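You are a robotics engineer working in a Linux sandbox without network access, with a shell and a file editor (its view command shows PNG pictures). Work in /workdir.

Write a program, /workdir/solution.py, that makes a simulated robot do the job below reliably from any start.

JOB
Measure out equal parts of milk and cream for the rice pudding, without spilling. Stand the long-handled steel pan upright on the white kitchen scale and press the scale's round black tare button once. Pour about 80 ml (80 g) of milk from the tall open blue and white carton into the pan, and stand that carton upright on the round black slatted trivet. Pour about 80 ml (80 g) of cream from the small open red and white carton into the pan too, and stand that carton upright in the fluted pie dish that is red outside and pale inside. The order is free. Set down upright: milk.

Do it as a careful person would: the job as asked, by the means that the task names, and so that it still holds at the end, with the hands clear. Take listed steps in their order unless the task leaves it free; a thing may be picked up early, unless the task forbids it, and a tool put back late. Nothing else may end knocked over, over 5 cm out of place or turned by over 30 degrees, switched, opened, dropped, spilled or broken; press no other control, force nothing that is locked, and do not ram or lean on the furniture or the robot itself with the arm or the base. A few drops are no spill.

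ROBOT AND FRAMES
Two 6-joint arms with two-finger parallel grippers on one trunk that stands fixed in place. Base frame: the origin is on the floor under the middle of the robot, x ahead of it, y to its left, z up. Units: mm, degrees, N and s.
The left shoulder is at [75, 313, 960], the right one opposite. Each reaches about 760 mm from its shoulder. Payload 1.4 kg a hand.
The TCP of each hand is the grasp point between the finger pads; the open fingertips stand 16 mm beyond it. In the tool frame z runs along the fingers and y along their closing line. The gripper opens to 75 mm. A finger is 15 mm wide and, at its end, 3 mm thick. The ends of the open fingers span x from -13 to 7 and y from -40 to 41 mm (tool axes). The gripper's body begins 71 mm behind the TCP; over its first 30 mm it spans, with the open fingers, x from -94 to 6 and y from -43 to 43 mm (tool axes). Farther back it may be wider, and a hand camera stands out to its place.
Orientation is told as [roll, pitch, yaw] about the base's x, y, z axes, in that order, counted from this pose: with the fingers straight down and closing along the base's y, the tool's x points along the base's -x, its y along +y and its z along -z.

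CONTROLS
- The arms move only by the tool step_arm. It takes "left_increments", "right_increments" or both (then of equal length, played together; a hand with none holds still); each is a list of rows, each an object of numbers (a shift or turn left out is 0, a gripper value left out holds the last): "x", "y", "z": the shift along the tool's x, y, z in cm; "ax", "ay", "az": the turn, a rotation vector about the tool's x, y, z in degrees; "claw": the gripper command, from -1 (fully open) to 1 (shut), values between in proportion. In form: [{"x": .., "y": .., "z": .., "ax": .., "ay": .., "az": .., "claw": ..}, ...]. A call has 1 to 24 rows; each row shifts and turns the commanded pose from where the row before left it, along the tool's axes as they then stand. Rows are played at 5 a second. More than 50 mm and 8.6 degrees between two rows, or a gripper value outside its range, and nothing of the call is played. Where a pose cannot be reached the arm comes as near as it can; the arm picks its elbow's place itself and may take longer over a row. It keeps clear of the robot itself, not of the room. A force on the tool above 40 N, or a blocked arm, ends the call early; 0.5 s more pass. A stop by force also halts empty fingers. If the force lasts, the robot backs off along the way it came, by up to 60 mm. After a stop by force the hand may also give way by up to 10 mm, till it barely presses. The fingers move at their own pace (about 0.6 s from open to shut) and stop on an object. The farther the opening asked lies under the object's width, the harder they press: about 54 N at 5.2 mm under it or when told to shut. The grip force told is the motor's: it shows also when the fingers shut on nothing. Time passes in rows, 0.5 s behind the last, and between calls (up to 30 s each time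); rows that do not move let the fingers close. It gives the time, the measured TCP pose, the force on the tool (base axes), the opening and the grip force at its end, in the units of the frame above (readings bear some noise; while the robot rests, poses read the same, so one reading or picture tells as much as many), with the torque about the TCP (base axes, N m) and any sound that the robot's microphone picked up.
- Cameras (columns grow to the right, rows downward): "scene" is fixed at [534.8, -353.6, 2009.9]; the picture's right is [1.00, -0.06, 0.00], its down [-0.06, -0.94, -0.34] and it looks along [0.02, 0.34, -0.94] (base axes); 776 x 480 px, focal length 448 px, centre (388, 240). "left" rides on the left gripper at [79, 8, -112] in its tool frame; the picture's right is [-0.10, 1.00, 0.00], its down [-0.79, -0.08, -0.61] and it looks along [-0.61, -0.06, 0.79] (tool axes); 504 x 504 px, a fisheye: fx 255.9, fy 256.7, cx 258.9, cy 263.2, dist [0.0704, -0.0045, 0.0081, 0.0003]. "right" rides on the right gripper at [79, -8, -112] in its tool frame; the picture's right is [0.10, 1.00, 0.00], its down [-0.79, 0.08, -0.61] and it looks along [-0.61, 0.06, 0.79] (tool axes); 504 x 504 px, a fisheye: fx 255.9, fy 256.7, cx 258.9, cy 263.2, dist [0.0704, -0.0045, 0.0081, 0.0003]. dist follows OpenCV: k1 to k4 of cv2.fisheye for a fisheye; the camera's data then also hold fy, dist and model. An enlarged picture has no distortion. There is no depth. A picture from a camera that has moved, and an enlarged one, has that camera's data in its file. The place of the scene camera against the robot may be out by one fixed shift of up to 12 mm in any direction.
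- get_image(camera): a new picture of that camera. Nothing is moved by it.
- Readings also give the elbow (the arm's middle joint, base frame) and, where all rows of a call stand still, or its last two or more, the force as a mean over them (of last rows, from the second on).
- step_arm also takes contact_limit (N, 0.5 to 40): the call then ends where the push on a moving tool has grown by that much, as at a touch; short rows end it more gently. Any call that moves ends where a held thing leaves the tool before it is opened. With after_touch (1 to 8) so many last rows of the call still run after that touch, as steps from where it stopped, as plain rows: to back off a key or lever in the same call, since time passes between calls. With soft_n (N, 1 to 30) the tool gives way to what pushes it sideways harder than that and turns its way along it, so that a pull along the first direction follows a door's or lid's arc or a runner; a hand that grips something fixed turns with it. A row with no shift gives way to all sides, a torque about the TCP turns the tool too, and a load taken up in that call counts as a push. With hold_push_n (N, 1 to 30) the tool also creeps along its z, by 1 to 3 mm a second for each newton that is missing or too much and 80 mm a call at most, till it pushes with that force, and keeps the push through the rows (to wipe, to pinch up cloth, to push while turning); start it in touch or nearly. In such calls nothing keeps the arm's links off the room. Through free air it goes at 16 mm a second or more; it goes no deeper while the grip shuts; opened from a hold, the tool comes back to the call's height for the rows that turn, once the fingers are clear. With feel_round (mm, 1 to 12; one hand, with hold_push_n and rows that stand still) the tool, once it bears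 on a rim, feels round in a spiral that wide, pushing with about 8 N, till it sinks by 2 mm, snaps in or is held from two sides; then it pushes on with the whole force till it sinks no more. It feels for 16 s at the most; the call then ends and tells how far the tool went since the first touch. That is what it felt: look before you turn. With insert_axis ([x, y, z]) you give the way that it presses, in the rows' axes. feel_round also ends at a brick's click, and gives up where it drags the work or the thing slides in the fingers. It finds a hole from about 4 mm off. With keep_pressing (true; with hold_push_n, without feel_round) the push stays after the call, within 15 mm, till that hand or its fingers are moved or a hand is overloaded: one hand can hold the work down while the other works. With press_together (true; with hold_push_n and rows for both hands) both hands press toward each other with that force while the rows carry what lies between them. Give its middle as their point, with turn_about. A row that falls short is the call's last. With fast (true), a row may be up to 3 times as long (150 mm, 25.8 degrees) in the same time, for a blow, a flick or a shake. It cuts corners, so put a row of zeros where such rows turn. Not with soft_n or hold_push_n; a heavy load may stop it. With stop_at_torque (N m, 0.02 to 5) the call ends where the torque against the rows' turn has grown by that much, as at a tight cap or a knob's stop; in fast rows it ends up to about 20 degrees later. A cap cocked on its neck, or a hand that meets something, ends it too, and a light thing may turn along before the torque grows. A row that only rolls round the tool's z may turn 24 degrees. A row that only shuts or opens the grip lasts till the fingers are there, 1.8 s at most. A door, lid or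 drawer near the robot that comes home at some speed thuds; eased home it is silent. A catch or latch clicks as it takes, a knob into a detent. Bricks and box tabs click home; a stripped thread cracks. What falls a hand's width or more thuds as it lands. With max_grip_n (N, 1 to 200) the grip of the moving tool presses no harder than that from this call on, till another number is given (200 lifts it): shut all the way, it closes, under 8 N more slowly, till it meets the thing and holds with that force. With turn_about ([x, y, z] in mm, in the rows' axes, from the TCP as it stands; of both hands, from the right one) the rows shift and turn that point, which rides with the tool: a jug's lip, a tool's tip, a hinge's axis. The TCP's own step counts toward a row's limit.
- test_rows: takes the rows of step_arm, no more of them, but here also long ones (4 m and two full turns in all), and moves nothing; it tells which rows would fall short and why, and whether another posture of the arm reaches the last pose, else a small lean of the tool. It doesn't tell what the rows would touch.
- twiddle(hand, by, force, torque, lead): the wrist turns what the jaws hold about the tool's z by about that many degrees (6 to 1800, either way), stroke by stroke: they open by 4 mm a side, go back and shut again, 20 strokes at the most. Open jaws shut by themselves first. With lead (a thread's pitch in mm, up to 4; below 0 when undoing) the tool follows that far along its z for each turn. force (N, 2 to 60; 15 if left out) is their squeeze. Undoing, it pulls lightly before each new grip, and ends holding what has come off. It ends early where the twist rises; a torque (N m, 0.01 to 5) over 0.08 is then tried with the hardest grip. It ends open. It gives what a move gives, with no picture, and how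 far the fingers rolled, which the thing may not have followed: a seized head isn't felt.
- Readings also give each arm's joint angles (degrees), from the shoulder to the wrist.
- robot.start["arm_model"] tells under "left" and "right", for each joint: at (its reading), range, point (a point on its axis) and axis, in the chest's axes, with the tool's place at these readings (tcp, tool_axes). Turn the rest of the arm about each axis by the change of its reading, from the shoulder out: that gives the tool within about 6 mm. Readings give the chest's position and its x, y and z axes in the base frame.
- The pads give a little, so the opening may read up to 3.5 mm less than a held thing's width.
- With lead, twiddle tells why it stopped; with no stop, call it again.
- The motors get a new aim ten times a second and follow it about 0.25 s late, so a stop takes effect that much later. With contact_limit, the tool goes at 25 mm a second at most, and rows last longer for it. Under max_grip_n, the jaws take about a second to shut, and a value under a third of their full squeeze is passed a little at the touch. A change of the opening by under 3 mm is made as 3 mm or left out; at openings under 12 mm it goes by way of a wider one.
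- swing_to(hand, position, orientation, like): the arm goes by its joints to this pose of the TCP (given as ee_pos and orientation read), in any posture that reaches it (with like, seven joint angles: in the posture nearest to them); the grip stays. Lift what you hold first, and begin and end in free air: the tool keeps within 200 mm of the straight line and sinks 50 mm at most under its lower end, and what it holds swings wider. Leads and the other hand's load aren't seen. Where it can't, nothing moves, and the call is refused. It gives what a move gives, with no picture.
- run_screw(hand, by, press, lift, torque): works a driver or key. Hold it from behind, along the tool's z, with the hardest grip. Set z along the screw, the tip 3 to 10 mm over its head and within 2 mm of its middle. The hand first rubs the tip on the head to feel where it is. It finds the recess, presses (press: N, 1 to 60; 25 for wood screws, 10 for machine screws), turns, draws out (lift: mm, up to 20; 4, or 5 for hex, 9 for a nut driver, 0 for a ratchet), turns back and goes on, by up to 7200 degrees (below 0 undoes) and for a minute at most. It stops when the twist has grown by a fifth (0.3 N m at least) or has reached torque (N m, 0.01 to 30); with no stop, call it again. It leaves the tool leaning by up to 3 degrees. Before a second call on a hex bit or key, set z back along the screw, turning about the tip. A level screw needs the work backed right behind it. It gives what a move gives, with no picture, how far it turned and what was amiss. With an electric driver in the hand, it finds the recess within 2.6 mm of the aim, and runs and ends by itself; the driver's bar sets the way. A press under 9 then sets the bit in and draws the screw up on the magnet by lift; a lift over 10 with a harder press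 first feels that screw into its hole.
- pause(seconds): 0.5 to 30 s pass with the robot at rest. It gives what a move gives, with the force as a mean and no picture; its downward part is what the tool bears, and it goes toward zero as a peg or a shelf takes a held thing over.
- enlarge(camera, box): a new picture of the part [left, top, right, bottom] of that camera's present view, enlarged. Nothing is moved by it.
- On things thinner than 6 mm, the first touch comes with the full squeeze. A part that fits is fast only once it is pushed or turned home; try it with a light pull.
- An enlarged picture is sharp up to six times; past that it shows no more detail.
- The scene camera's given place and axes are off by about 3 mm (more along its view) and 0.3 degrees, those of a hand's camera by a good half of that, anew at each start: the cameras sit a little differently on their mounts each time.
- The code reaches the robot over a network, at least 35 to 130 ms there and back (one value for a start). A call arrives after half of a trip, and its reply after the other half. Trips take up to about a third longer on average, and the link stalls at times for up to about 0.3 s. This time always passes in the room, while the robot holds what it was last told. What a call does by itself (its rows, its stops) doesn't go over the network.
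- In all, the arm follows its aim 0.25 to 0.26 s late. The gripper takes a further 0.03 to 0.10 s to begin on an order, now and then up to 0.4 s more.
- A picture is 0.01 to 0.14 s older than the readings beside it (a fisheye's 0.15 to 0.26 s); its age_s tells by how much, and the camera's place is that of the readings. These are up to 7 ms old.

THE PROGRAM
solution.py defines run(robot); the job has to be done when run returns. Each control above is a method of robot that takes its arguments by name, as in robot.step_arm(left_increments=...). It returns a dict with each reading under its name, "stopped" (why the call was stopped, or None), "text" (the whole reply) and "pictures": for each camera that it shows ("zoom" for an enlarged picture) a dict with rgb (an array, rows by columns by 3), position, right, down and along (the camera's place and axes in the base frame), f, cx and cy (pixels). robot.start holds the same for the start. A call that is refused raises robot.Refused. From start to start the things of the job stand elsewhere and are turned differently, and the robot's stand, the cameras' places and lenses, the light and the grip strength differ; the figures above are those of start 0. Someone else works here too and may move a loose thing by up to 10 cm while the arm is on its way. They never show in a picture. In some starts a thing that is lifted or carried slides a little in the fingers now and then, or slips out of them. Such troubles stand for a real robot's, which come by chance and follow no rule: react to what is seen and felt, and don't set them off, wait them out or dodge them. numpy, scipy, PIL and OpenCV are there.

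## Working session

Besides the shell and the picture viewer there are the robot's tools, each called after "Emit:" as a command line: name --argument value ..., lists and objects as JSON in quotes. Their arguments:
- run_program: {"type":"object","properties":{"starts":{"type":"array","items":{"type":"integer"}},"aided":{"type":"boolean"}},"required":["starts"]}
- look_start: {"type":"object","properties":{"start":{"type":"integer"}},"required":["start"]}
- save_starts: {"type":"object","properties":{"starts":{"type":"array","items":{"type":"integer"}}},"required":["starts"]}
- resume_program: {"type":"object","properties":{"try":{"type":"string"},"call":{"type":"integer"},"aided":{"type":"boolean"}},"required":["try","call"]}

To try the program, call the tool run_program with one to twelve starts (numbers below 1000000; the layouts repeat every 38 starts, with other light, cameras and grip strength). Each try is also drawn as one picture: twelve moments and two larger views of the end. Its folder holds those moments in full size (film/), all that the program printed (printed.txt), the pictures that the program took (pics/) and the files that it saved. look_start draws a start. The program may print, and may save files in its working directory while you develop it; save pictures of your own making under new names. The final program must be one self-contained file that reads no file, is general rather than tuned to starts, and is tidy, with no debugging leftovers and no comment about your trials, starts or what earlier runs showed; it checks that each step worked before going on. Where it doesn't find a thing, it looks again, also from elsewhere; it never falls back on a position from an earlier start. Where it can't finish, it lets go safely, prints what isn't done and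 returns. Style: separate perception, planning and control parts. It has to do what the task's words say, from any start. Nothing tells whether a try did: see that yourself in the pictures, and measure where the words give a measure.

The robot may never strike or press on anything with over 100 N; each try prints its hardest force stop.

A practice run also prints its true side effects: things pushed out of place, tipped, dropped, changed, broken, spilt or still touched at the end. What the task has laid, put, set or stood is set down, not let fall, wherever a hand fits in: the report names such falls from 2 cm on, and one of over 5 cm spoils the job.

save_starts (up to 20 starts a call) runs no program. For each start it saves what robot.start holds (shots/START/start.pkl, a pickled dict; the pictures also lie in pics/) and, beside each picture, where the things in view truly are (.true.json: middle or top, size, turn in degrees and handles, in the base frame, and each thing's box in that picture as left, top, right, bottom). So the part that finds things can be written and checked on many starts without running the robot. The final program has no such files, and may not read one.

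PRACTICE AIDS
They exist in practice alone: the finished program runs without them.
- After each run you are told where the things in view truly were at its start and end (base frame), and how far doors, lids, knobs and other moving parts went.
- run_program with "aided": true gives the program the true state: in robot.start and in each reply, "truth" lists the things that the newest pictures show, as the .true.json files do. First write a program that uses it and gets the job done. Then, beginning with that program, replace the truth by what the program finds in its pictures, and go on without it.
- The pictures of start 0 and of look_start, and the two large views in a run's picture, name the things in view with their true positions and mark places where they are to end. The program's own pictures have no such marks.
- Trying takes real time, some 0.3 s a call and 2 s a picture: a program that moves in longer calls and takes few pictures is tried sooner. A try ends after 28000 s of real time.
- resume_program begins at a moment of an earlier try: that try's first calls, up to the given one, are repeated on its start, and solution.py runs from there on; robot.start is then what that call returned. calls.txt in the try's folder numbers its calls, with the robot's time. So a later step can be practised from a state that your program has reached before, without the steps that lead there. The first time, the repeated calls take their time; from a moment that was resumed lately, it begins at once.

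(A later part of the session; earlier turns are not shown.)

```bash
cd /workdir && cat src/g_job.py
```

```text
# ---------------------------------------------------------------------------
# The job
# ---------------------------------------------------------------------------

PORTION, SHORTFALL, DRY_TILT = 80.0, 4.0, 48.0
STANDS = {"pan": "scale", "milk": "trivet", "cream": "dish"}
SUPPORTS = {"scale": (PLATFORM, 36.0), "trivet": (TRIVET_TOP * UP, 42.0), "dish": (DISH_FLOOR * UP, 66.0)}
LOADS = {"pan": (3.8, (18.0, 0.0, 38.0)), "milk": (2.0, (0.0, 0.0, 80.0)), "cream": (1.8, (0.0, 0.0, 50.0))}
SURVEY = np.array([(0, -18, 76, 80, 0, 0), (28, -18, 76, 80, -10, -25), (30, 5, 50, 79, -25, 15), (0, 10, 36, 78, 0, 0),
                   (-30, 0, 58, 79, 25, -15), (-28, -30, 82, 78, 10, 25), (0, -27, 100, 48, 0, 0)], float)
MAX_SETBACKS, MAX_STEPS, AWKWARD = 20, 60, 35.0


def survey_joints(side, number):
    sign = -1.0 if side == "left" else 1.0
    return SURVEY[number] * (sign, 1, 1, 1, -sign, sign) + (10, 0, 0, 0, 90, 0)


class Job:
    """Does whichever step is due, and gets over setbacks by looking and planning anew."""

    def __init__(self, robot):
        self.world = World()
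        self.body = Body(robot, self.world)
        self.counter, self.random = np.empty((0, 2)), np.random.default_rng(0)
        self.views, self.seen, self.checked, self.blind_spots = [], set(), set(), []
        self.tared, self.finished, self.zero, self.poured = False, False, {}, {}

    # Knowing where things are

    def room(self, side, parked=False):
        joints = {side: survey_joints(side, 0) for side in SIDES} if parked else self.body.joints()
        return Room(self.world, side, self.counter, joints, self.body.gaps())

    def stands(self, name):
        """Whether a thing rests on its stand."""
        if name in self.world.holder or not {name, STANDS[name]} <= set(self.world.anchor):
            return False
        middle, radius = SUPPORTS[STANDS[name]]
        offset = (inverse(self.world.pose(STANDS[name])) @ self.world.pose(name))[:3, 3] - middle
        return length(offset[:2]) < radius and abs(offset[2]) < 6.0

    def note_ground(self):
        self.counter = np.vstack([self.counter, footprints(self.world)])
        self.counter = self.counter[ConvexHull(self.counter).vertices]

    def survey(self):
        """Look over the counter from several sides, to learn the arms' errors and find the things."""
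        body, views = self.body, []
        body.swing({side: arm_joints(side, shift(z=max(0.0, 1025.0 - arm.reading[2, 3])) @ arm.reading)
                    for side, arm in body.arms.items()})
        for side in SIDES:
            body.home(side, survey_joints(side, 0))
        for number in (*range(1, len(SURVEY)), 0):
            body.swing({side: survey_joints(side, number) for side in SIDES})
            views += body.views()
        calibrate(self.world, views)
        if not [name for name in MODELS if detect(self.world, name, views, POOR_FIT)]:
            raise Trouble("none of the things is found")
        self.note_ground()

    def place(self, name):
        """Where the foot of a thing is."""
        return self.world.placed(name, self.views[0])[:3, 3]

    def look(self, closely=None):
        """Follow the things in new pictures, and break off the step if two looks agree that one has been moved."""
        world, body, before, earlier, suspects = self.world, self.body, self.world.copy(), self.views, []
        for _ in range(2):
            if suspects:
                world.adopt(before)
                body.wait(2.0)
            self.views = body.views()
            close_ups = [body.close_up(side, self.place(closely) + 30.0 * UP, 150.0) for side in SIDES if closely]
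            self.seen, gone = observe(world, earlier, self.views + [view for view in close_ups if view])
            suspects = displaced(before, world) + gone + [name for name in suspects if name not in self.seen]
            if not suspects:
                return
        self.note_ground()
        raise Lost(suspects[0])

    def need(self, name):
        """Make sure that a thing is where it is thought to be."""
        if name not in self.seen | self.checked:
            self.body.wait(1.5)
            self.look(closely=name)
            if name not in self.seen:
                raise Lost(name)

    def find(self, name):
        """Look at a thing from several places with a free hand, and if need be all over the counter."""
        world, views = self.world, []
        self.look()
        places = [self.place(name)] if name in world.anchor else []
        for place in places + [np.array([560.0, y, COUNTER]) for y in (280.0, -280.0, 0.0)]:
            room = min((self.room(side) for side in SIDES if not self.body.load(side)),
                       key=lambda room: abs(room.facing(place)))
            lookouts = Lookouts(room, place + 30.0 * UP, (30.0, 42.0, 55.0), (25.0, 12.0))
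            for tool in lookouts.rank(room.neighbour, room.neighbour)[1][:3]:
                self.body.set_gap(room.side, OPENING)
                self.travel(room.side, tool)
                views = views[-6:] + self.views
                if len(views) > 2 and name not in world.holder and detect(world, name, views):
                    self.seen.add(name)
                    break
            if name in self.seen:
                self.checked.add(name)
                return self.note_ground()
        raise Trouble(f"the {name} is not found standing upright")

    def weigh(self, sides=SIDES):
        """What the scale shows to the first hand that can read it, or None."""
        for side in sides:
            view = self.body.close_up(side, carry(self.world.pose("scale"), DISPLAY[None])[0], 42.0)
            grams = view and read_display(self.world, view)
            if grams is not None:
                return grams
        return None

    def watch(self, side, lookouts):
        """Take a hand to a lookout from which it reads the scale, and give the reading."""
        fresh = [tool for tool in lookouts if all(length(tool[:3, 3] - spot) > 40.0 for spot in self.blind_spots)]
        self.body.set_gap(side, OPENING)
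        for tool in fresh or lookouts:
            self.travel(side, tool)
            grams = self.weigh([side])
            if grams is not None:
                return grams
            self.blind_spots.append(tool[:3, 3])
        raise Setback("the scale's display cannot be read")

    # Moving

    def travel(self, side, goal):
        """Take a hand through free room to a pose, looking at each stop."""
        body, load = self.body, self.body.load(side)
        states = route(self.room(side), body.tool(side), goal, body.arms[side].gap, load, self.random)
        for start, end in zip(states, states[1:]):
            pieces = int(span(start, end) / 300.0) + 1
            for state in between(start, end, np.arange(1, pieces + 1) / pieces):
                body.go(side, hand_pose(*state), CARRY_SPEED if load else FREE_SPEED)
                self.look()

    def park(self, side):
        if abs(self.body.arms[side].aim - survey_joints(side, 0)).max() > 3.0:
            self.travel(side, self.world.tool(side, survey_joints(side, 0)))
        self.body.set_gap(side, OPENING)

    # Steps

    def take(self, name):
        """Grip a thing and lift it."""
        world, body, stand, pour = self.world, self.body, STANDS[name], self.to_pour(name)
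        room = self.room("left" if world.pose(name)[1, 3] > 0 else "right", parked=True)
        cost, side, grip = plan_grip(room, name, stand, pour)
        if not cost < AWKWARD:
            cost, side, grip = plan_grip(room, name, None, False)
        if side is None:
            raise Trouble(f"the {name} is out of reach")
        self.park(other(side))
        way = plan_way_out(self.room(side), name, world.pose(name), inverse(grip), STANDOFF)[1]
        body.set_gap(side, opening(name))
        self.travel(side, drawn_back(world.pose(name) @ grip, way, STANDOFF))
        self.need(name)
        for _ in range(2):
            body.go(side, drawn_back(world.pose(name) @ grip, way, 0.0))
            body.trim(side)
            self.look()
        self.need(name)
        body.go(side, drawn_back(world.pose(name) @ grip, way, 0.0))
        body.go(side, world.pose(name) @ grip)
        body.set_gap(side, 0.0)
        if not body.holds(side, name):
            body.set_gap(side, opening(name))
            body.go(side, drawn_back(body.tool(side), way, STANDOFF))
            raise Lost(name)
        arm = body.arms[side]
        off = to_vector(inverse(world.tool(side, arm.joints)) @ world.pose(name) @ grip)
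        held = to_pose(off * (1, 0, 1, 0, 1, 0)) @ inverse(grip)
        world.put(name, held, side)
        self.views = body.views()
        arm.point = carry(held, np.array([LOADS[name][1]]))[0]
        body.bear(side, LOADS[name][0] - 0.0098 * self.poured.get(name, 0.0))
        body.go(side, shift(z=LIFT) @ body.tool(side))
        body.trim(side, 3, weighing=True)
        self.look()

    def leave(self, name, stand, place):
        """Set a held thing down and let go; place gives its pose by the latest pictures."""
        world, body, side = self.world, self.body, self.world.holder[name]
        arm = body.arms[side]

        def tool(height):
            return shift(z=height) @ place() @ inverse(world.pose(name))

        self.travel(side, tool(HOVER[stand]))
        if stand in MODELS:
            self.need(stand)
        body.go(side, tool(20.0))
        body.trim(side, weighing=True)
        self.look()
        body.go(side, tool(16.0))
        body.go(side, tool(-4.0), 0.5 * NEAR_SPEED)
        body.bear(side, -0.3, 5)
        held = world.pose(name)
        pose = world.tool(side, arm.joints) @ held
        if abs(pose[2, 3] - place()[2, 3]) > 12.0:
            body.bear(side, LOADS[name][0])
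            body.go(side, tool(HOVER[stand]))
            raise Setback(f"the {name} does not come to rest on the {stand}")
        arm.force = 0.0
        body.play(side, [arm.joints] * 2)
        world.put(name, shift(*pose[:2, 3], place()[2, 3]) @ turn("z", heading(pose[:3, 0])))
        body.set_gap(side, opening(name))
        way = plan_way_out(self.room(side), name, pose, held, 20.0)[1]
        body.go(side, drawn_back(body.tool(side), way, 20.0))
        self.look()
        self.need(name)

    def tare(self):
        """Press the tare button, and see that the display goes to zero."""
        world, body = self.world, self.body
        plans = {side: plan_press(self.room(side, parked=True)) for side in SIDES}
        side = min(SIDES, key=lambda side: plans[side][0] + (side == "left"))
        cost, press = plans[side]
        if np.isinf(cost):
            raise Trouble("the tare button is out of reach")

        def tool(height):
            return over_button(world.pose("scale"), press, height)

        self.park(other(side))
        body.set_gap(side, 0.0)
        self.travel(side, tool(80.0))
        if self.weigh([side, other(side)]) != 0:
            self.need("scale")
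            for height in (35.0, 14.0):
                body.go(side, tool(height))
                body.trim(side)
                self.look()
            self.need("scale")
            body.arms[side].point = FINGERTIP
            body.go(side, tool(8.0))
            body.go(side, tool(-3.0), 0.5 * NEAR_SPEED)
            body.bear(side, -3.5, 4)
            body.bear(side, 0.0, 3)
            body.go(side, tool(14.0))
            body.go(side, tool(80.0))
            body.wait(3.0)
            self.look()
        for _ in range(3):
            grams = self.weigh([side, other(side)])
            if grams is None:
                room = self.room(side)
                grams = self.watch(side, room.display_lookouts.rank(room.neighbour, room.neighbour)[1])
            if abs(grams) <= 1:
                self.tared = True
                return
            body.wait(2.0)
        raise Setback("the scale has not gone to zero")

    def pour(self, name, way, limit, lookouts):
        """Pour a portion from a held carton while the other hand watches the display."""
        world, body, side = self.world, self.body, self.world.holder[name]
        grams = self.watch(other(side), lookouts)
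        zero, tilt = self.zero.setdefault(name, grams), 0.0

        def tool(tilts):
            return pouring(name, world.pose("pan"), way, tilts) @ inverse(world.pose(name))

        def tip(goal, speed=None):
            nonlocal tilt
            parts = eased(min(int(np.pi / 2 * abs(goal - tilt) / speed / ROW_TIME) + 2, ROWS_PER_CALL)) if speed else [1.0]
            tilts, tilt = between(tilt, goal, parts), goal
            body.follow(side, tool(tilts))

        def read(last):
            for _ in range(2):
                grams = self.weigh([other(side)])
                if grams is not None and -14.0 <= grams - zero - last <= 45.0:
                    body.arms[side].force -= 0.0098 * (grams - zero - last)
                    return grams - zero
            self.blind_spots.append(body.tool(other(side))[:3, 3])
            raise Setback("the scale's display cannot be read")

        self.travel(side, tool(np.array(0.0)))
        self.need("pan")
        try:
            tip(DRY_TILT, 22.0)
            body.trim(side, weighing=True)
            self.look()
            tip(DRY_TILT, 22.0)
            grams = read(grams - zero)
            while grams < PORTION - SHORTFALL and tilt < limit:
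                doser, waited = Doser(MODELS[name], PORTION, grams, body.time), 0
                while not doser.enough() and waited < 8:
                    tip(min(tilt + doser.step(tilt), limit))
                    doser.note(read(doser.grams), body.time)
                    waited += tilt >= limit and doser.rate < 0.5
                if waited < 8:
                    tip(tilt - min(doser.degrees(tilt, 6.0), 7.0), 6.0)
                body.wait(1.0)
                grams = read(doser.grams)
            self.poured[name] = grams
        finally:
            if name in world.holder:
                tip(min(tilt, max(tilt - 25.0, DRY_TILT)), 10.0)
                tip(min(tilt, DRY_TILT), 20.0)
                tip(0.0, 22.0)
        body.trim(side, weighing=True)
        self.look()

    def to_pour(self, name):
        return name in CARTONS and name not in self.poured

    def use(self, name):
        """Do what is due with a held thing, or else set it aside to take it better."""
        world, stand, held = self.world, STANDS[name], self.world.pose(name)
        room = self.room(world.holder[name])
        if self.to_pour(name) and self.stands("pan"):
            cost, *plan = plan_pour(room, name, held)
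            if cost < AWKWARD:
                return self.pour(name, *plan)
        else:
            if stand not in world.anchor:
                raise Lost(stand)
            cost, pose = plan_stand(self.room(room.side, parked=True), name, held, stand)
            if cost < AWKWARD:
                if plan_stand(room, name, held, stand)[0] > cost + 1.0 or stand == "scale":
                    self.park(other(room.side))
                return self.leave(name, stand, lambda: world.pose(stand) @ pose)
        self.park(other(room.side))
        cost, spot = plan_spot(self.room(room.side, parked=True), name, held, stand, self.to_pour(name))
        if np.isinf(cost):
            raise Trouble(f"there is no way to go on with the {name}")
        return self.leave(name, "counter", lambda: spot)

    def step(self):
        """Do the step that is due."""
        for name in self.world.holder:
            return self.use(name)
        for name, stand in STANDS.items():
            for thing in {name, stand} - set(self.world.anchor):
                raise Lost(thing)
            if self.to_pour(name) or not self.stands(name):
                return self.take(name)
            if not self.tared:
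                return self.tare()
        for side in SIDES:
            self.park(side)
        self.look()
        self.finished = all(map(self.stands, STANDS))

    def work(self):
        self.survey()
        setbacks, lost = 0, None
        for _ in range(MAX_STEPS):
            try:
                if lost:
                    self.find(lost)
                else:
                    self.step()
                    self.checked.clear()
                lost = None
            except Setback as setback:
                lost, setbacks = setback.args[0] if isinstance(setback, Lost) else lost, setbacks + 1
                if setbacks > MAX_SETBACKS:
                    raise
            if self.finished:
                return
        raise Trouble("it takes too many steps")

    def let_go(self):
        """Stand whatever is held where it is safe, and draw the hands back."""
        for name, side in list(self.world.holder.items()):
            for _ in range(3):
                with contextlib.suppress(Trouble):
                    if name in self.world.holder:
                        spot = plan_spot(self.room(side), name, self.world.pose(name))[1]
                        if spot is not None:
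                            self.leave(name, "counter", lambda: spot)
        for side in SIDES:
            with contextlib.suppress(Trouble):
                if len(self.counter) and not self.body.load(side):
                    self.park(side)

    def undone(self):
        """What is not done, in words."""
        missing = [f"the {name} is not on the {STANDS[name]}" for name in STANDS if not self.stands(name)]
        missing += [] if self.tared else ["the scale is not tared"]
        return missing + [f"{self.poured.get(name, 0):.0f} g of {name} are measured out, not {PORTION:.0f} g"
                          for name in CARTONS if abs(self.poured.get(name, 0) - PORTION) > 10.0]


def run(robot):
    job = Job(robot)
    try:
        job.work()
    except (Trouble, robot.Refused) as trouble:
        print(f"Stopped: {'cannot see the ' if isinstance(trouble, Lost) else ''}{trouble}.")
        job.let_go()
    missing = job.undone()
    print("Not done: " + "; ".join(missing) + "." if missing else
          "Done: {milk:.0f} g of milk and {cream:.0f} g of cream are in the pan.".format(**job.poured))
```

```bash
cd /workdir && cat src/a_geometry.py src/b_models.py
```

```text
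"""Measure milk and cream into a pan on a kitchen scale.

Units are mm, degrees, N and g. A pose is a 4 x 4 matrix, or a stack of them.
The parts are: geometry, models of the things, perception, planning, control
and the job itself.
"""
import collections
import contextlib
import functools
import itertools

import cv2
import numpy as np
from scipy.optimize import least_squares
from scipy.sparse import csr_matrix
from scipy.sparse.csgraph import dijkstra
from scipy.spatial import ConvexHull, cKDTree
from scipy.spatial.distance import cdist
from scipy.spatial.transform import Rotation


class Trouble(Exception):
    """A step of the job cannot be done."""


class Setback(Trouble):
    """A step has gone wrong in a way that another try may put right."""


class Lost(Setback):
    """The thing that is named is not where it was thought to be."""


# ---------------------------------------------------------------------------
# Geometry
# ---------------------------------------------------------------------------

SIDES = ("left", "right")
UP = np.array([0.0, 0.0, 1.0])
COUNTER = 900.0
UPPER_ARM, FOREARM, WRIST = 264.0, (245.0, 60.0), 74.0
OPENING = 75.0


def other(side):
    return SIDES[1 - SIDES.index(side)]


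def table(*axes):
    """All combinations of the given values, as one array for each."""
    return [part.ravel() for part in np.meshgrid(*axes, indexing="ij")]


def shift(x=0.0, y=0.0, z=0.0):
    offset = np.stack(np.broadcast_arrays(x, y, z), -1)
    pose = np.tile(np.eye(4), offset.shape[:-1] + (1, 1))
    pose[..., :3, 3] = offset
    return pose


def turn(axis, degrees):
    """Rotation about the axis "x", "y" or "z"."""
    angle = np.radians(degrees)
    i, j = {"x": (1, 2), "y": (2, 0), "z": (0, 1)}[axis]
    pose = np.tile(np.eye(4), np.shape(angle) + (1, 1))
    pose[..., i, i] = pose[..., j, j] = np.cos(angle)
    pose[..., j, i] = np.sin(angle)
    pose[..., i, j] = -np.sin(angle)
    return pose


def to_pose(vector):
    """Pose from a position and a rotation vector."""
    pose = shift(*vector[:3])
    pose[:3, :3] = cv2.Rodrigues(np.radians(vector[3:6]))[0]
    return pose


def to_vector(pose):
    return np.r_[pose[:3, 3], Rotation.from_matrix(pose[:3, :3]).as_rotvec(degrees=True)]


def inverse(pose):
    return np.linalg.inv(pose)


def carry(pose, points):
    """Points given in the frame of a pose, in the frame outside it."""
    return points @ np.swapaxes(pose[..., :3, :3], -1, -2) + pose[..., None, :3, 3]


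def length(vectors):
    return np.sqrt(np.sum(np.square(vectors), -1))


def heading(vector):
    return np.degrees(np.arctan2(vector[..., 1], vector[..., 0]))


def wrap(degrees):
    return (degrees + 180.0) % 360.0 - 180.0


def lean(pose):
    return np.degrees(np.arccos(np.clip(pose[..., 2, 2], -1, 1)))


def between(start, end, parts):
    return start + np.multiply.outer(parts, end - start)


LEVEL_TOOL = turn("y", 90.0)
WRIST_TO_TCP = shift(44.0, 0.0, 166.3)
LENS, FINGERTIP = np.array([79.0, 0.0, -112.0]), np.array([4.0, 0.0, 16.0])


def hand_pose(x=0.0, y=0.0, z=0.0, yaw=0.0, dip=0.0, roll=0.0):
    """The tool at a place, heading for yaw and pointing down by dip."""
    return shift(x, y, z) @ turn("z", yaw) @ turn("y", dip) @ turn("x", roll) @ LEVEL_TOOL


def hand_state(tool):
    """The six values from which hand_pose makes a tool pose."""
    attitude = Rotation.from_matrix((tool @ LEVEL_TOOL.T)[:3, :3])
    return np.r_[tool[:3, 3], attitude.as_euler("ZYX", degrees=True)]


def arm_frames(side, joints):
    """Shoulder, elbow, forearm end, wrist and tool frames, by the readings."""
    sign = -1.0 if side == "left" else 1.0
    q = np.moveaxis(np.asarray(joints, float), -1, 0)
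    shoulder = shift(60.0, -300.0 * sign, 960.0) @ turn("z", sign * q[0]) @ shift(20.0)
    elbow = shoulder @ turn("y", q[1]) @ shift(z=UPPER_ARM) @ turn("y", q[2] - 90.0)
    forearm = elbow @ shift(FOREARM[0], 0.0, FOREARM[1]) @ turn("y", q[3])
    wrist = forearm @ shift(WRIST) @ turn("z", sign * (90.0 - q[4])) @ turn("x", sign * q[5])
    return shoulder, elbow, forearm, wrist, wrist @ LEVEL_TOOL @ WRIST_TO_TCP


def arm_joints(side, tool):
    """Joint angles for tool poses, NaN where they are out of reach."""
    sign = -1.0 if side == "left" else 1.0
    wrist = shift(-60.0, 300.0 * sign, -960.0) @ tool @ inverse(LEVEL_TOOL @ WRIST_TO_TCP)
    swing = heading(wrist[..., :3, 3])
    m = turn("z", -swing) @ wrist
    pitch = np.arctan2(-m[..., 2, 0], m[..., 0, 0])
    yaw = np.degrees(np.arcsin(np.clip(m[..., 1, 0], -1, 1)))
    roll = np.degrees(np.arctan2(-m[..., 1, 2], m[..., 1, 1]))
    out = m[..., 0, 3] - 20.0 - WRIST * np.cos(pitch)
    up = m[..., 2, 3] + WRIST * np.sin(pitch)
    lower = np.hypot(*FOREARM)
    cosine = (out ** 2 + up ** 2 - UPPER_ARM ** 2 - lower ** 2) / (2 * UPPER_ARM * lower)
    bend = np.arccos(np.where(abs(cosine) <= 1, cosine, np.nan))
    q2 = np.degrees(np.arctan2(out, up) - np.arctan2(lower * np.sin(bend), UPPER_ARM + lower * cosine))
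    q3 = np.degrees(bend + np.arctan2(FOREARM[1], FOREARM[0]))
    q4 = wrap(np.degrees(pitch) - q2 - q3 + 90.0)
    return np.stack([sign * swing, q2, q3, q4, 90.0 - sign * yaw, sign * roll], -1)


FINGER_BALLS = 32
COARSE_BALLS = np.r_[0:32:4, 15, 31:54]


def hand_balls(gap):
    """Balls as rows of middle and radius that cover the gripper, its fingers first."""
    finger = []
    for z, count in ((12.0, 2), (0.0, 3), (-14.0, 3), (-30.0, 4), (-50.0, 4)):
        radius = 5.6 - 0.1 * z
        finger += [(x, gap / 2 + radius - 1, z, radius) for x in np.linspace(7 - radius, z - 28 + radius, count)]
    body = [(x, y, -85.0, 18.0) for x in (-78.0, -44.0, -10.0) for y in (-28.0, 0.0, 28.0)]
    rest = [(-44, 0, -122, 35), (-44, 0, -166, 42), (10, 0, -120, 16), (45, 0, -120, 14), (79, 0, -120, 21)]
    return np.vstack([finger, np.multiply(finger, (1, -1, 1, 1)), body, rest])


def place_balls(pose, balls):
    middles = carry(pose, balls[:, :3])
    return np.concatenate([middles, np.broadcast_to(balls[:, 3:], middles.shape[:-1] + (1,))], -1)


def arm_balls(frames, gap):
    """Balls that cover an arm with the given frames, from the fingers to the elbow."""
    _, elbow, forearm, _, tool = frames
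    links = np.array([(x, 0, FOREARM[1], 36) for x in (200, 160, 120, 80, 40)] + [(0, 0, 10, 55)], float)
    return np.concatenate([place_balls(tool, hand_balls(gap)),
                           place_balls(forearm, np.array([(0.0, 0, 0, 45), (WRIST, 0, 25, 42)])),
                           place_balls(elbow, links)], -2)


def ball_distance(points, balls):
    """Distance from points to the nearest of some balls."""
    return (cdist(points.reshape(-1, 3), balls[:, :3]) - balls[:, 3]).min(1).reshape(points.shape[:-1])

# ---------------------------------------------------------------------------
# Models of the things: each has its origin in the middle of its foot
# ---------------------------------------------------------------------------

EDGE_STEP = 6.0


def line(start, end, face=UP, next_face=-UP):
    """Edge points as rows of place, tangent and the normals of the two faces."""
    start, end = np.array(start, float), np.array(end, float)
    count = max(2, int(length(end - start) / EDGE_STEP))
    places = start + np.outer((np.arange(count) + 0.5) / count, end - start)
    rest = np.r_[(end - start) / length(end - start), face, next_face]
    return np.c_[places, np.tile(rest, (count, 1))]


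def arc(centre, radius, start=0.0, end=360.0, wall=0):
    """A level arc; with wall = 1 or -1 the top or the foot of an outer wall."""
    count = max(3, int(np.radians(end - start) * max(radius, 15.0) / EDGE_STEP))
    angle = np.radians(start + (end - start) * (np.arange(count) + 0.5) / count)
    out = np.c_[np.cos(angle), np.sin(angle), 0 * angle]
    up = np.tile(UP, (count, 1))
    return np.c_[centre + radius * out, np.cross(up, out), up * (wall or 1), out if wall else -up]


def rectangle(centre, depth, width, corner=0.0, wall=0):
    """A level rectangle, with wall as for an arc."""
    parts, half = [], np.array([depth, width, 0.0]) / 2
    for quarter in range(4):
        out, along = turn("z", 90.0 * quarter)[:3, :2].T
        middle, run = centre + out * half, along * (abs(along) @ half - corner)
        parts.append(line(middle - run, middle + run, UP * (wall or 1), out if wall else -UP))
        if corner:
            parts.append(arc(middle + run - out * corner, corner, 90.0 * quarter, 90.0 * quarter + 90.0, wall))
    return np.vstack(parts)


def rod(start, end, across, depth, sides):
    """The long edges of a round rod, of which two make its outline from any side."""
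    start, end = np.array(start, float), np.array(end, float)
    first = np.array([0.0, 1.0, 0.0])
    second = np.cross(end - start, first) / length(end - start)
    angle = np.arange(2 * sides + 1)[:, None] * np.pi / sides
    places = across * np.cos(angle) * first + depth * np.sin(angle) * second
    normals = depth * np.cos(angle) * first + across * np.sin(angle) * second
    return np.vstack([line(start + places[k], end + places[k], normals[k - 1], normals[k + 1])
                      for k in range(1, 2 * sides, 2)])


def lathe(profile):
    """The level edges of a turned body whose profile is given as radii and heights, from its foot up."""
    profile, parts = np.array(profile, float), []
    runs = np.diff(profile, axis=0)
    for (radius, z), faces in zip(profile[1:], zip(runs, runs[1:])):
        part = arc(z * UP, radius, wall=1)
        parts.append(np.hstack([part[:, :6], *[rise * part[:, 9:] - run * UP for run, rise in faces]]))
    return np.vstack(parts)


def ring(radius, z, count):
    angle = np.linspace(0.0, 2 * np.pi, count, endpoint=False)
    return np.c_[radius * np.cos(angle), radius * np.sin(angle), np.full(count, z)]


def walls(middle, half, rounding):
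    """Points on the upright walls of a box with rounded upright edges."""
    half = np.array(half)
    points = np.transpose(table(*[np.linspace(-size, size, int(size / 20.0) + 2) for size in half]))
    points = points[(abs(points[:, :2]) == half[:2]).any(1)]
    core = points[:, :2].clip(rounding - half[:2], half[:2] - rounding)
    out = points[:, :2] - core
    return np.c_[core + out * rounding / (length(out)[:, None] + 1e-9), points[:, 2]] + middle


class Model:
    """What a thing looks like and the room it takes up.

    edges: its outline; solids: boxes with rounded upright edges as (middle, half
    size, rounding); symmetry: the turn after which its outline is the same, 0 for
    a round thing; crispness: the share of its outline that pictures usually show;
    rims: the part of it that is the same however the thing is turned; patches:
    (colour, points, share of them that show it); mark: (colour, points) that tell
    how it is turned; face: a patch on its surface that bears out a faint outline.
    """

    width = 7.4

    def __init__(self, edges, solids, symmetry, crispness, rims=None, patches=(), mark=None, face=None):
        self.edges, self.solids, self.symmetry, self.crispness = np.vstack(edges), solids, symmetry, crispness
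        self.rims, self.patches, self.mark, self.face = rims, patches, mark, face
        self.skin = np.vstack([walls(*solid) for solid in solids])

    def distance(self, pose, points):
        """Distance from points to the thing at a pose, below zero inside it."""
        inside, nearest = carry(inverse(pose), points.reshape(-1, 3)), np.inf
        for middle, half, rounding in self.solids:
            x, y, z = (abs(inside - middle) - half + (rounding, rounding, 0.0)).T
            flat = np.hypot(x.clip(0), y.clip(0)) + np.maximum(x, y).clip(max=0) - rounding
            nearest = np.minimum(nearest, np.hypot(flat.clip(0), z.clip(0)) + np.maximum(flat, z).clip(max=0))
        return nearest.reshape(points.shape[:-1])


class Carton(Model):
    """An open carton with a short spout in the middle of its flat top."""

    def __init__(self, width, height, colour):
        self.width, self.height = width, height
        self.lip = np.array([10.0, 0.0, height + 13.0])
        edges = [rectangle(0 * UP, width, width, wall=-1), rectangle(height * UP, width, width, wall=1)]
        for quarter in range(4):
            a, b = turn("z", 90.0 * quarter)[:3, :2].T
            edges.append(line((a + b) * width / 2, (a + b) * width / 2 + height * UP, a, b))
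        core = np.vstack([ring(0.3 * width, z, 4) for z in np.linspace(0.1, 0.9, 5) * height])
        solids = [(UP * height / 2, (width / 2 + 1, width / 2 + 1, height / 2), 0.0),
                  (UP * (height + 6.5), (12.0, 12.0, 6.5), 12.0)]
        super().__init__(edges, solids, 90.0, 0.8, patches=[(colour + " or pale", core, 1.0), (colour, core, 0.15)])


PAN_RIM, PAN_HEIGHT = 70.0, 72.0
SCALE_TOP, PLATFORM = 18.0, np.array([18.0, 0.0, 18.0])
DISPLAY, BUTTON = np.array([-86.0, 0.0, 18.0]), np.array([-86.0, -55.0, 21.0])
TRIVET_TOP, DISH_FLOOR = 18.0, 7.0
SLATS = np.vstack([ring(radius, TRIVET_TOP, int(radius / 4)) for radius in (25.0, 52.0, 76.0)])
HANDLE = between(np.array([125.0, 0.0, 66.0]), np.array([200.0, 0.0, 84.0]), np.linspace(0.0, 1.0, 10))
CARTONS = ("milk", "cream")

MODELS = {
    "dish": Model(
        [arc(42.5 * UP, 128.0)], [(22.5 * UP, (130.0, 130.0, 22.5), 130.0)], 0.0, 0.88,
        rims=arc(42.5 * UP, 128.0),
        patches=[("pale", np.vstack([ring(105.0, 43.0, 12), ring(50.0, 43.0, 6)]), 1.0),
                 ("red", ring(110.0, 15.0, 16), 0.1)]),
    "milk": Carton(66.8, 220.5, "blue"),
    "cream": Carton(53.3, 120.5, "red"),
    "scale": Model(
        [rectangle(16.5 * UP, 218.0, 170.0, 17.0, wall=1), rectangle(12.0 * UP, 220.0, 170.0, 17.0, wall=-1),
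         rectangle(DISPLAY, 22.0, 60.0), arc(BUTTON - 2.5 * UP, 8.5)],
        [(9.0 * UP, (110.0, 85.0, 9.0), 17.0)], 180.0, 0.9, mark=("spot", ring(4.0, 0.0, 6) + BUTTON),
        patches=[("pale", np.vstack([ring(75.0, SCALE_TOP, 12), ring(35.0, SCALE_TOP, 6)]), 1.0)]),
    "pan": Model(
        [arc(PAN_HEIGHT * UP, PAN_RIM, -60.0, 240.0), rod((105.0, 0.0, 59.0), (205.0, 0.0, 82.0), 14.0, 11.0, 8),
         rod((78.0, 0.0, 54.0), (103.0, 0.0, 58.5), 11.5, 8.5, 8), rod(5.0 * UP, 60.0 * UP, 65.7, 65.7, 24),
         lathe([(0.0, 0.0), (61.0, 0.0), (64.3, 1.5), (65.7, 5.0), (65.7, 60.0)])],
        [(38.0 * UP, (71.0, 71.0, 38.0), 71.0), ((105.0, 0.0, 60.0), (40.0, 14.0, 18.0), 5.0),
         ((180.0, 0.0, 79.0), (40.0, 17.0, 20.0), 10.0)], 360.0, 0.66,
        rims=arc(PAN_HEIGHT * UP, PAN_RIM), mark=("pale", ring(5.0, 57.0, 6) + (88.0, 0.0, 0.0)),
        face=("grey", HANDLE, 0.8)),
    "trivet": Model(
        [arc(17.0 * UP, 89.5, wall=1), arc(10.0 * UP, 89.5, wall=-1)],
        [(9.0 * UP, (90.0, 90.0, 9.0), 90.0)], 0.0, 0.7,
        rims=arc(17.0 * UP, 89.5), patches=[("grey", SLATS, 0.9), ("striped", SLATS, 0.6)], face=("grey", SLATS, 0.9)),
}
```

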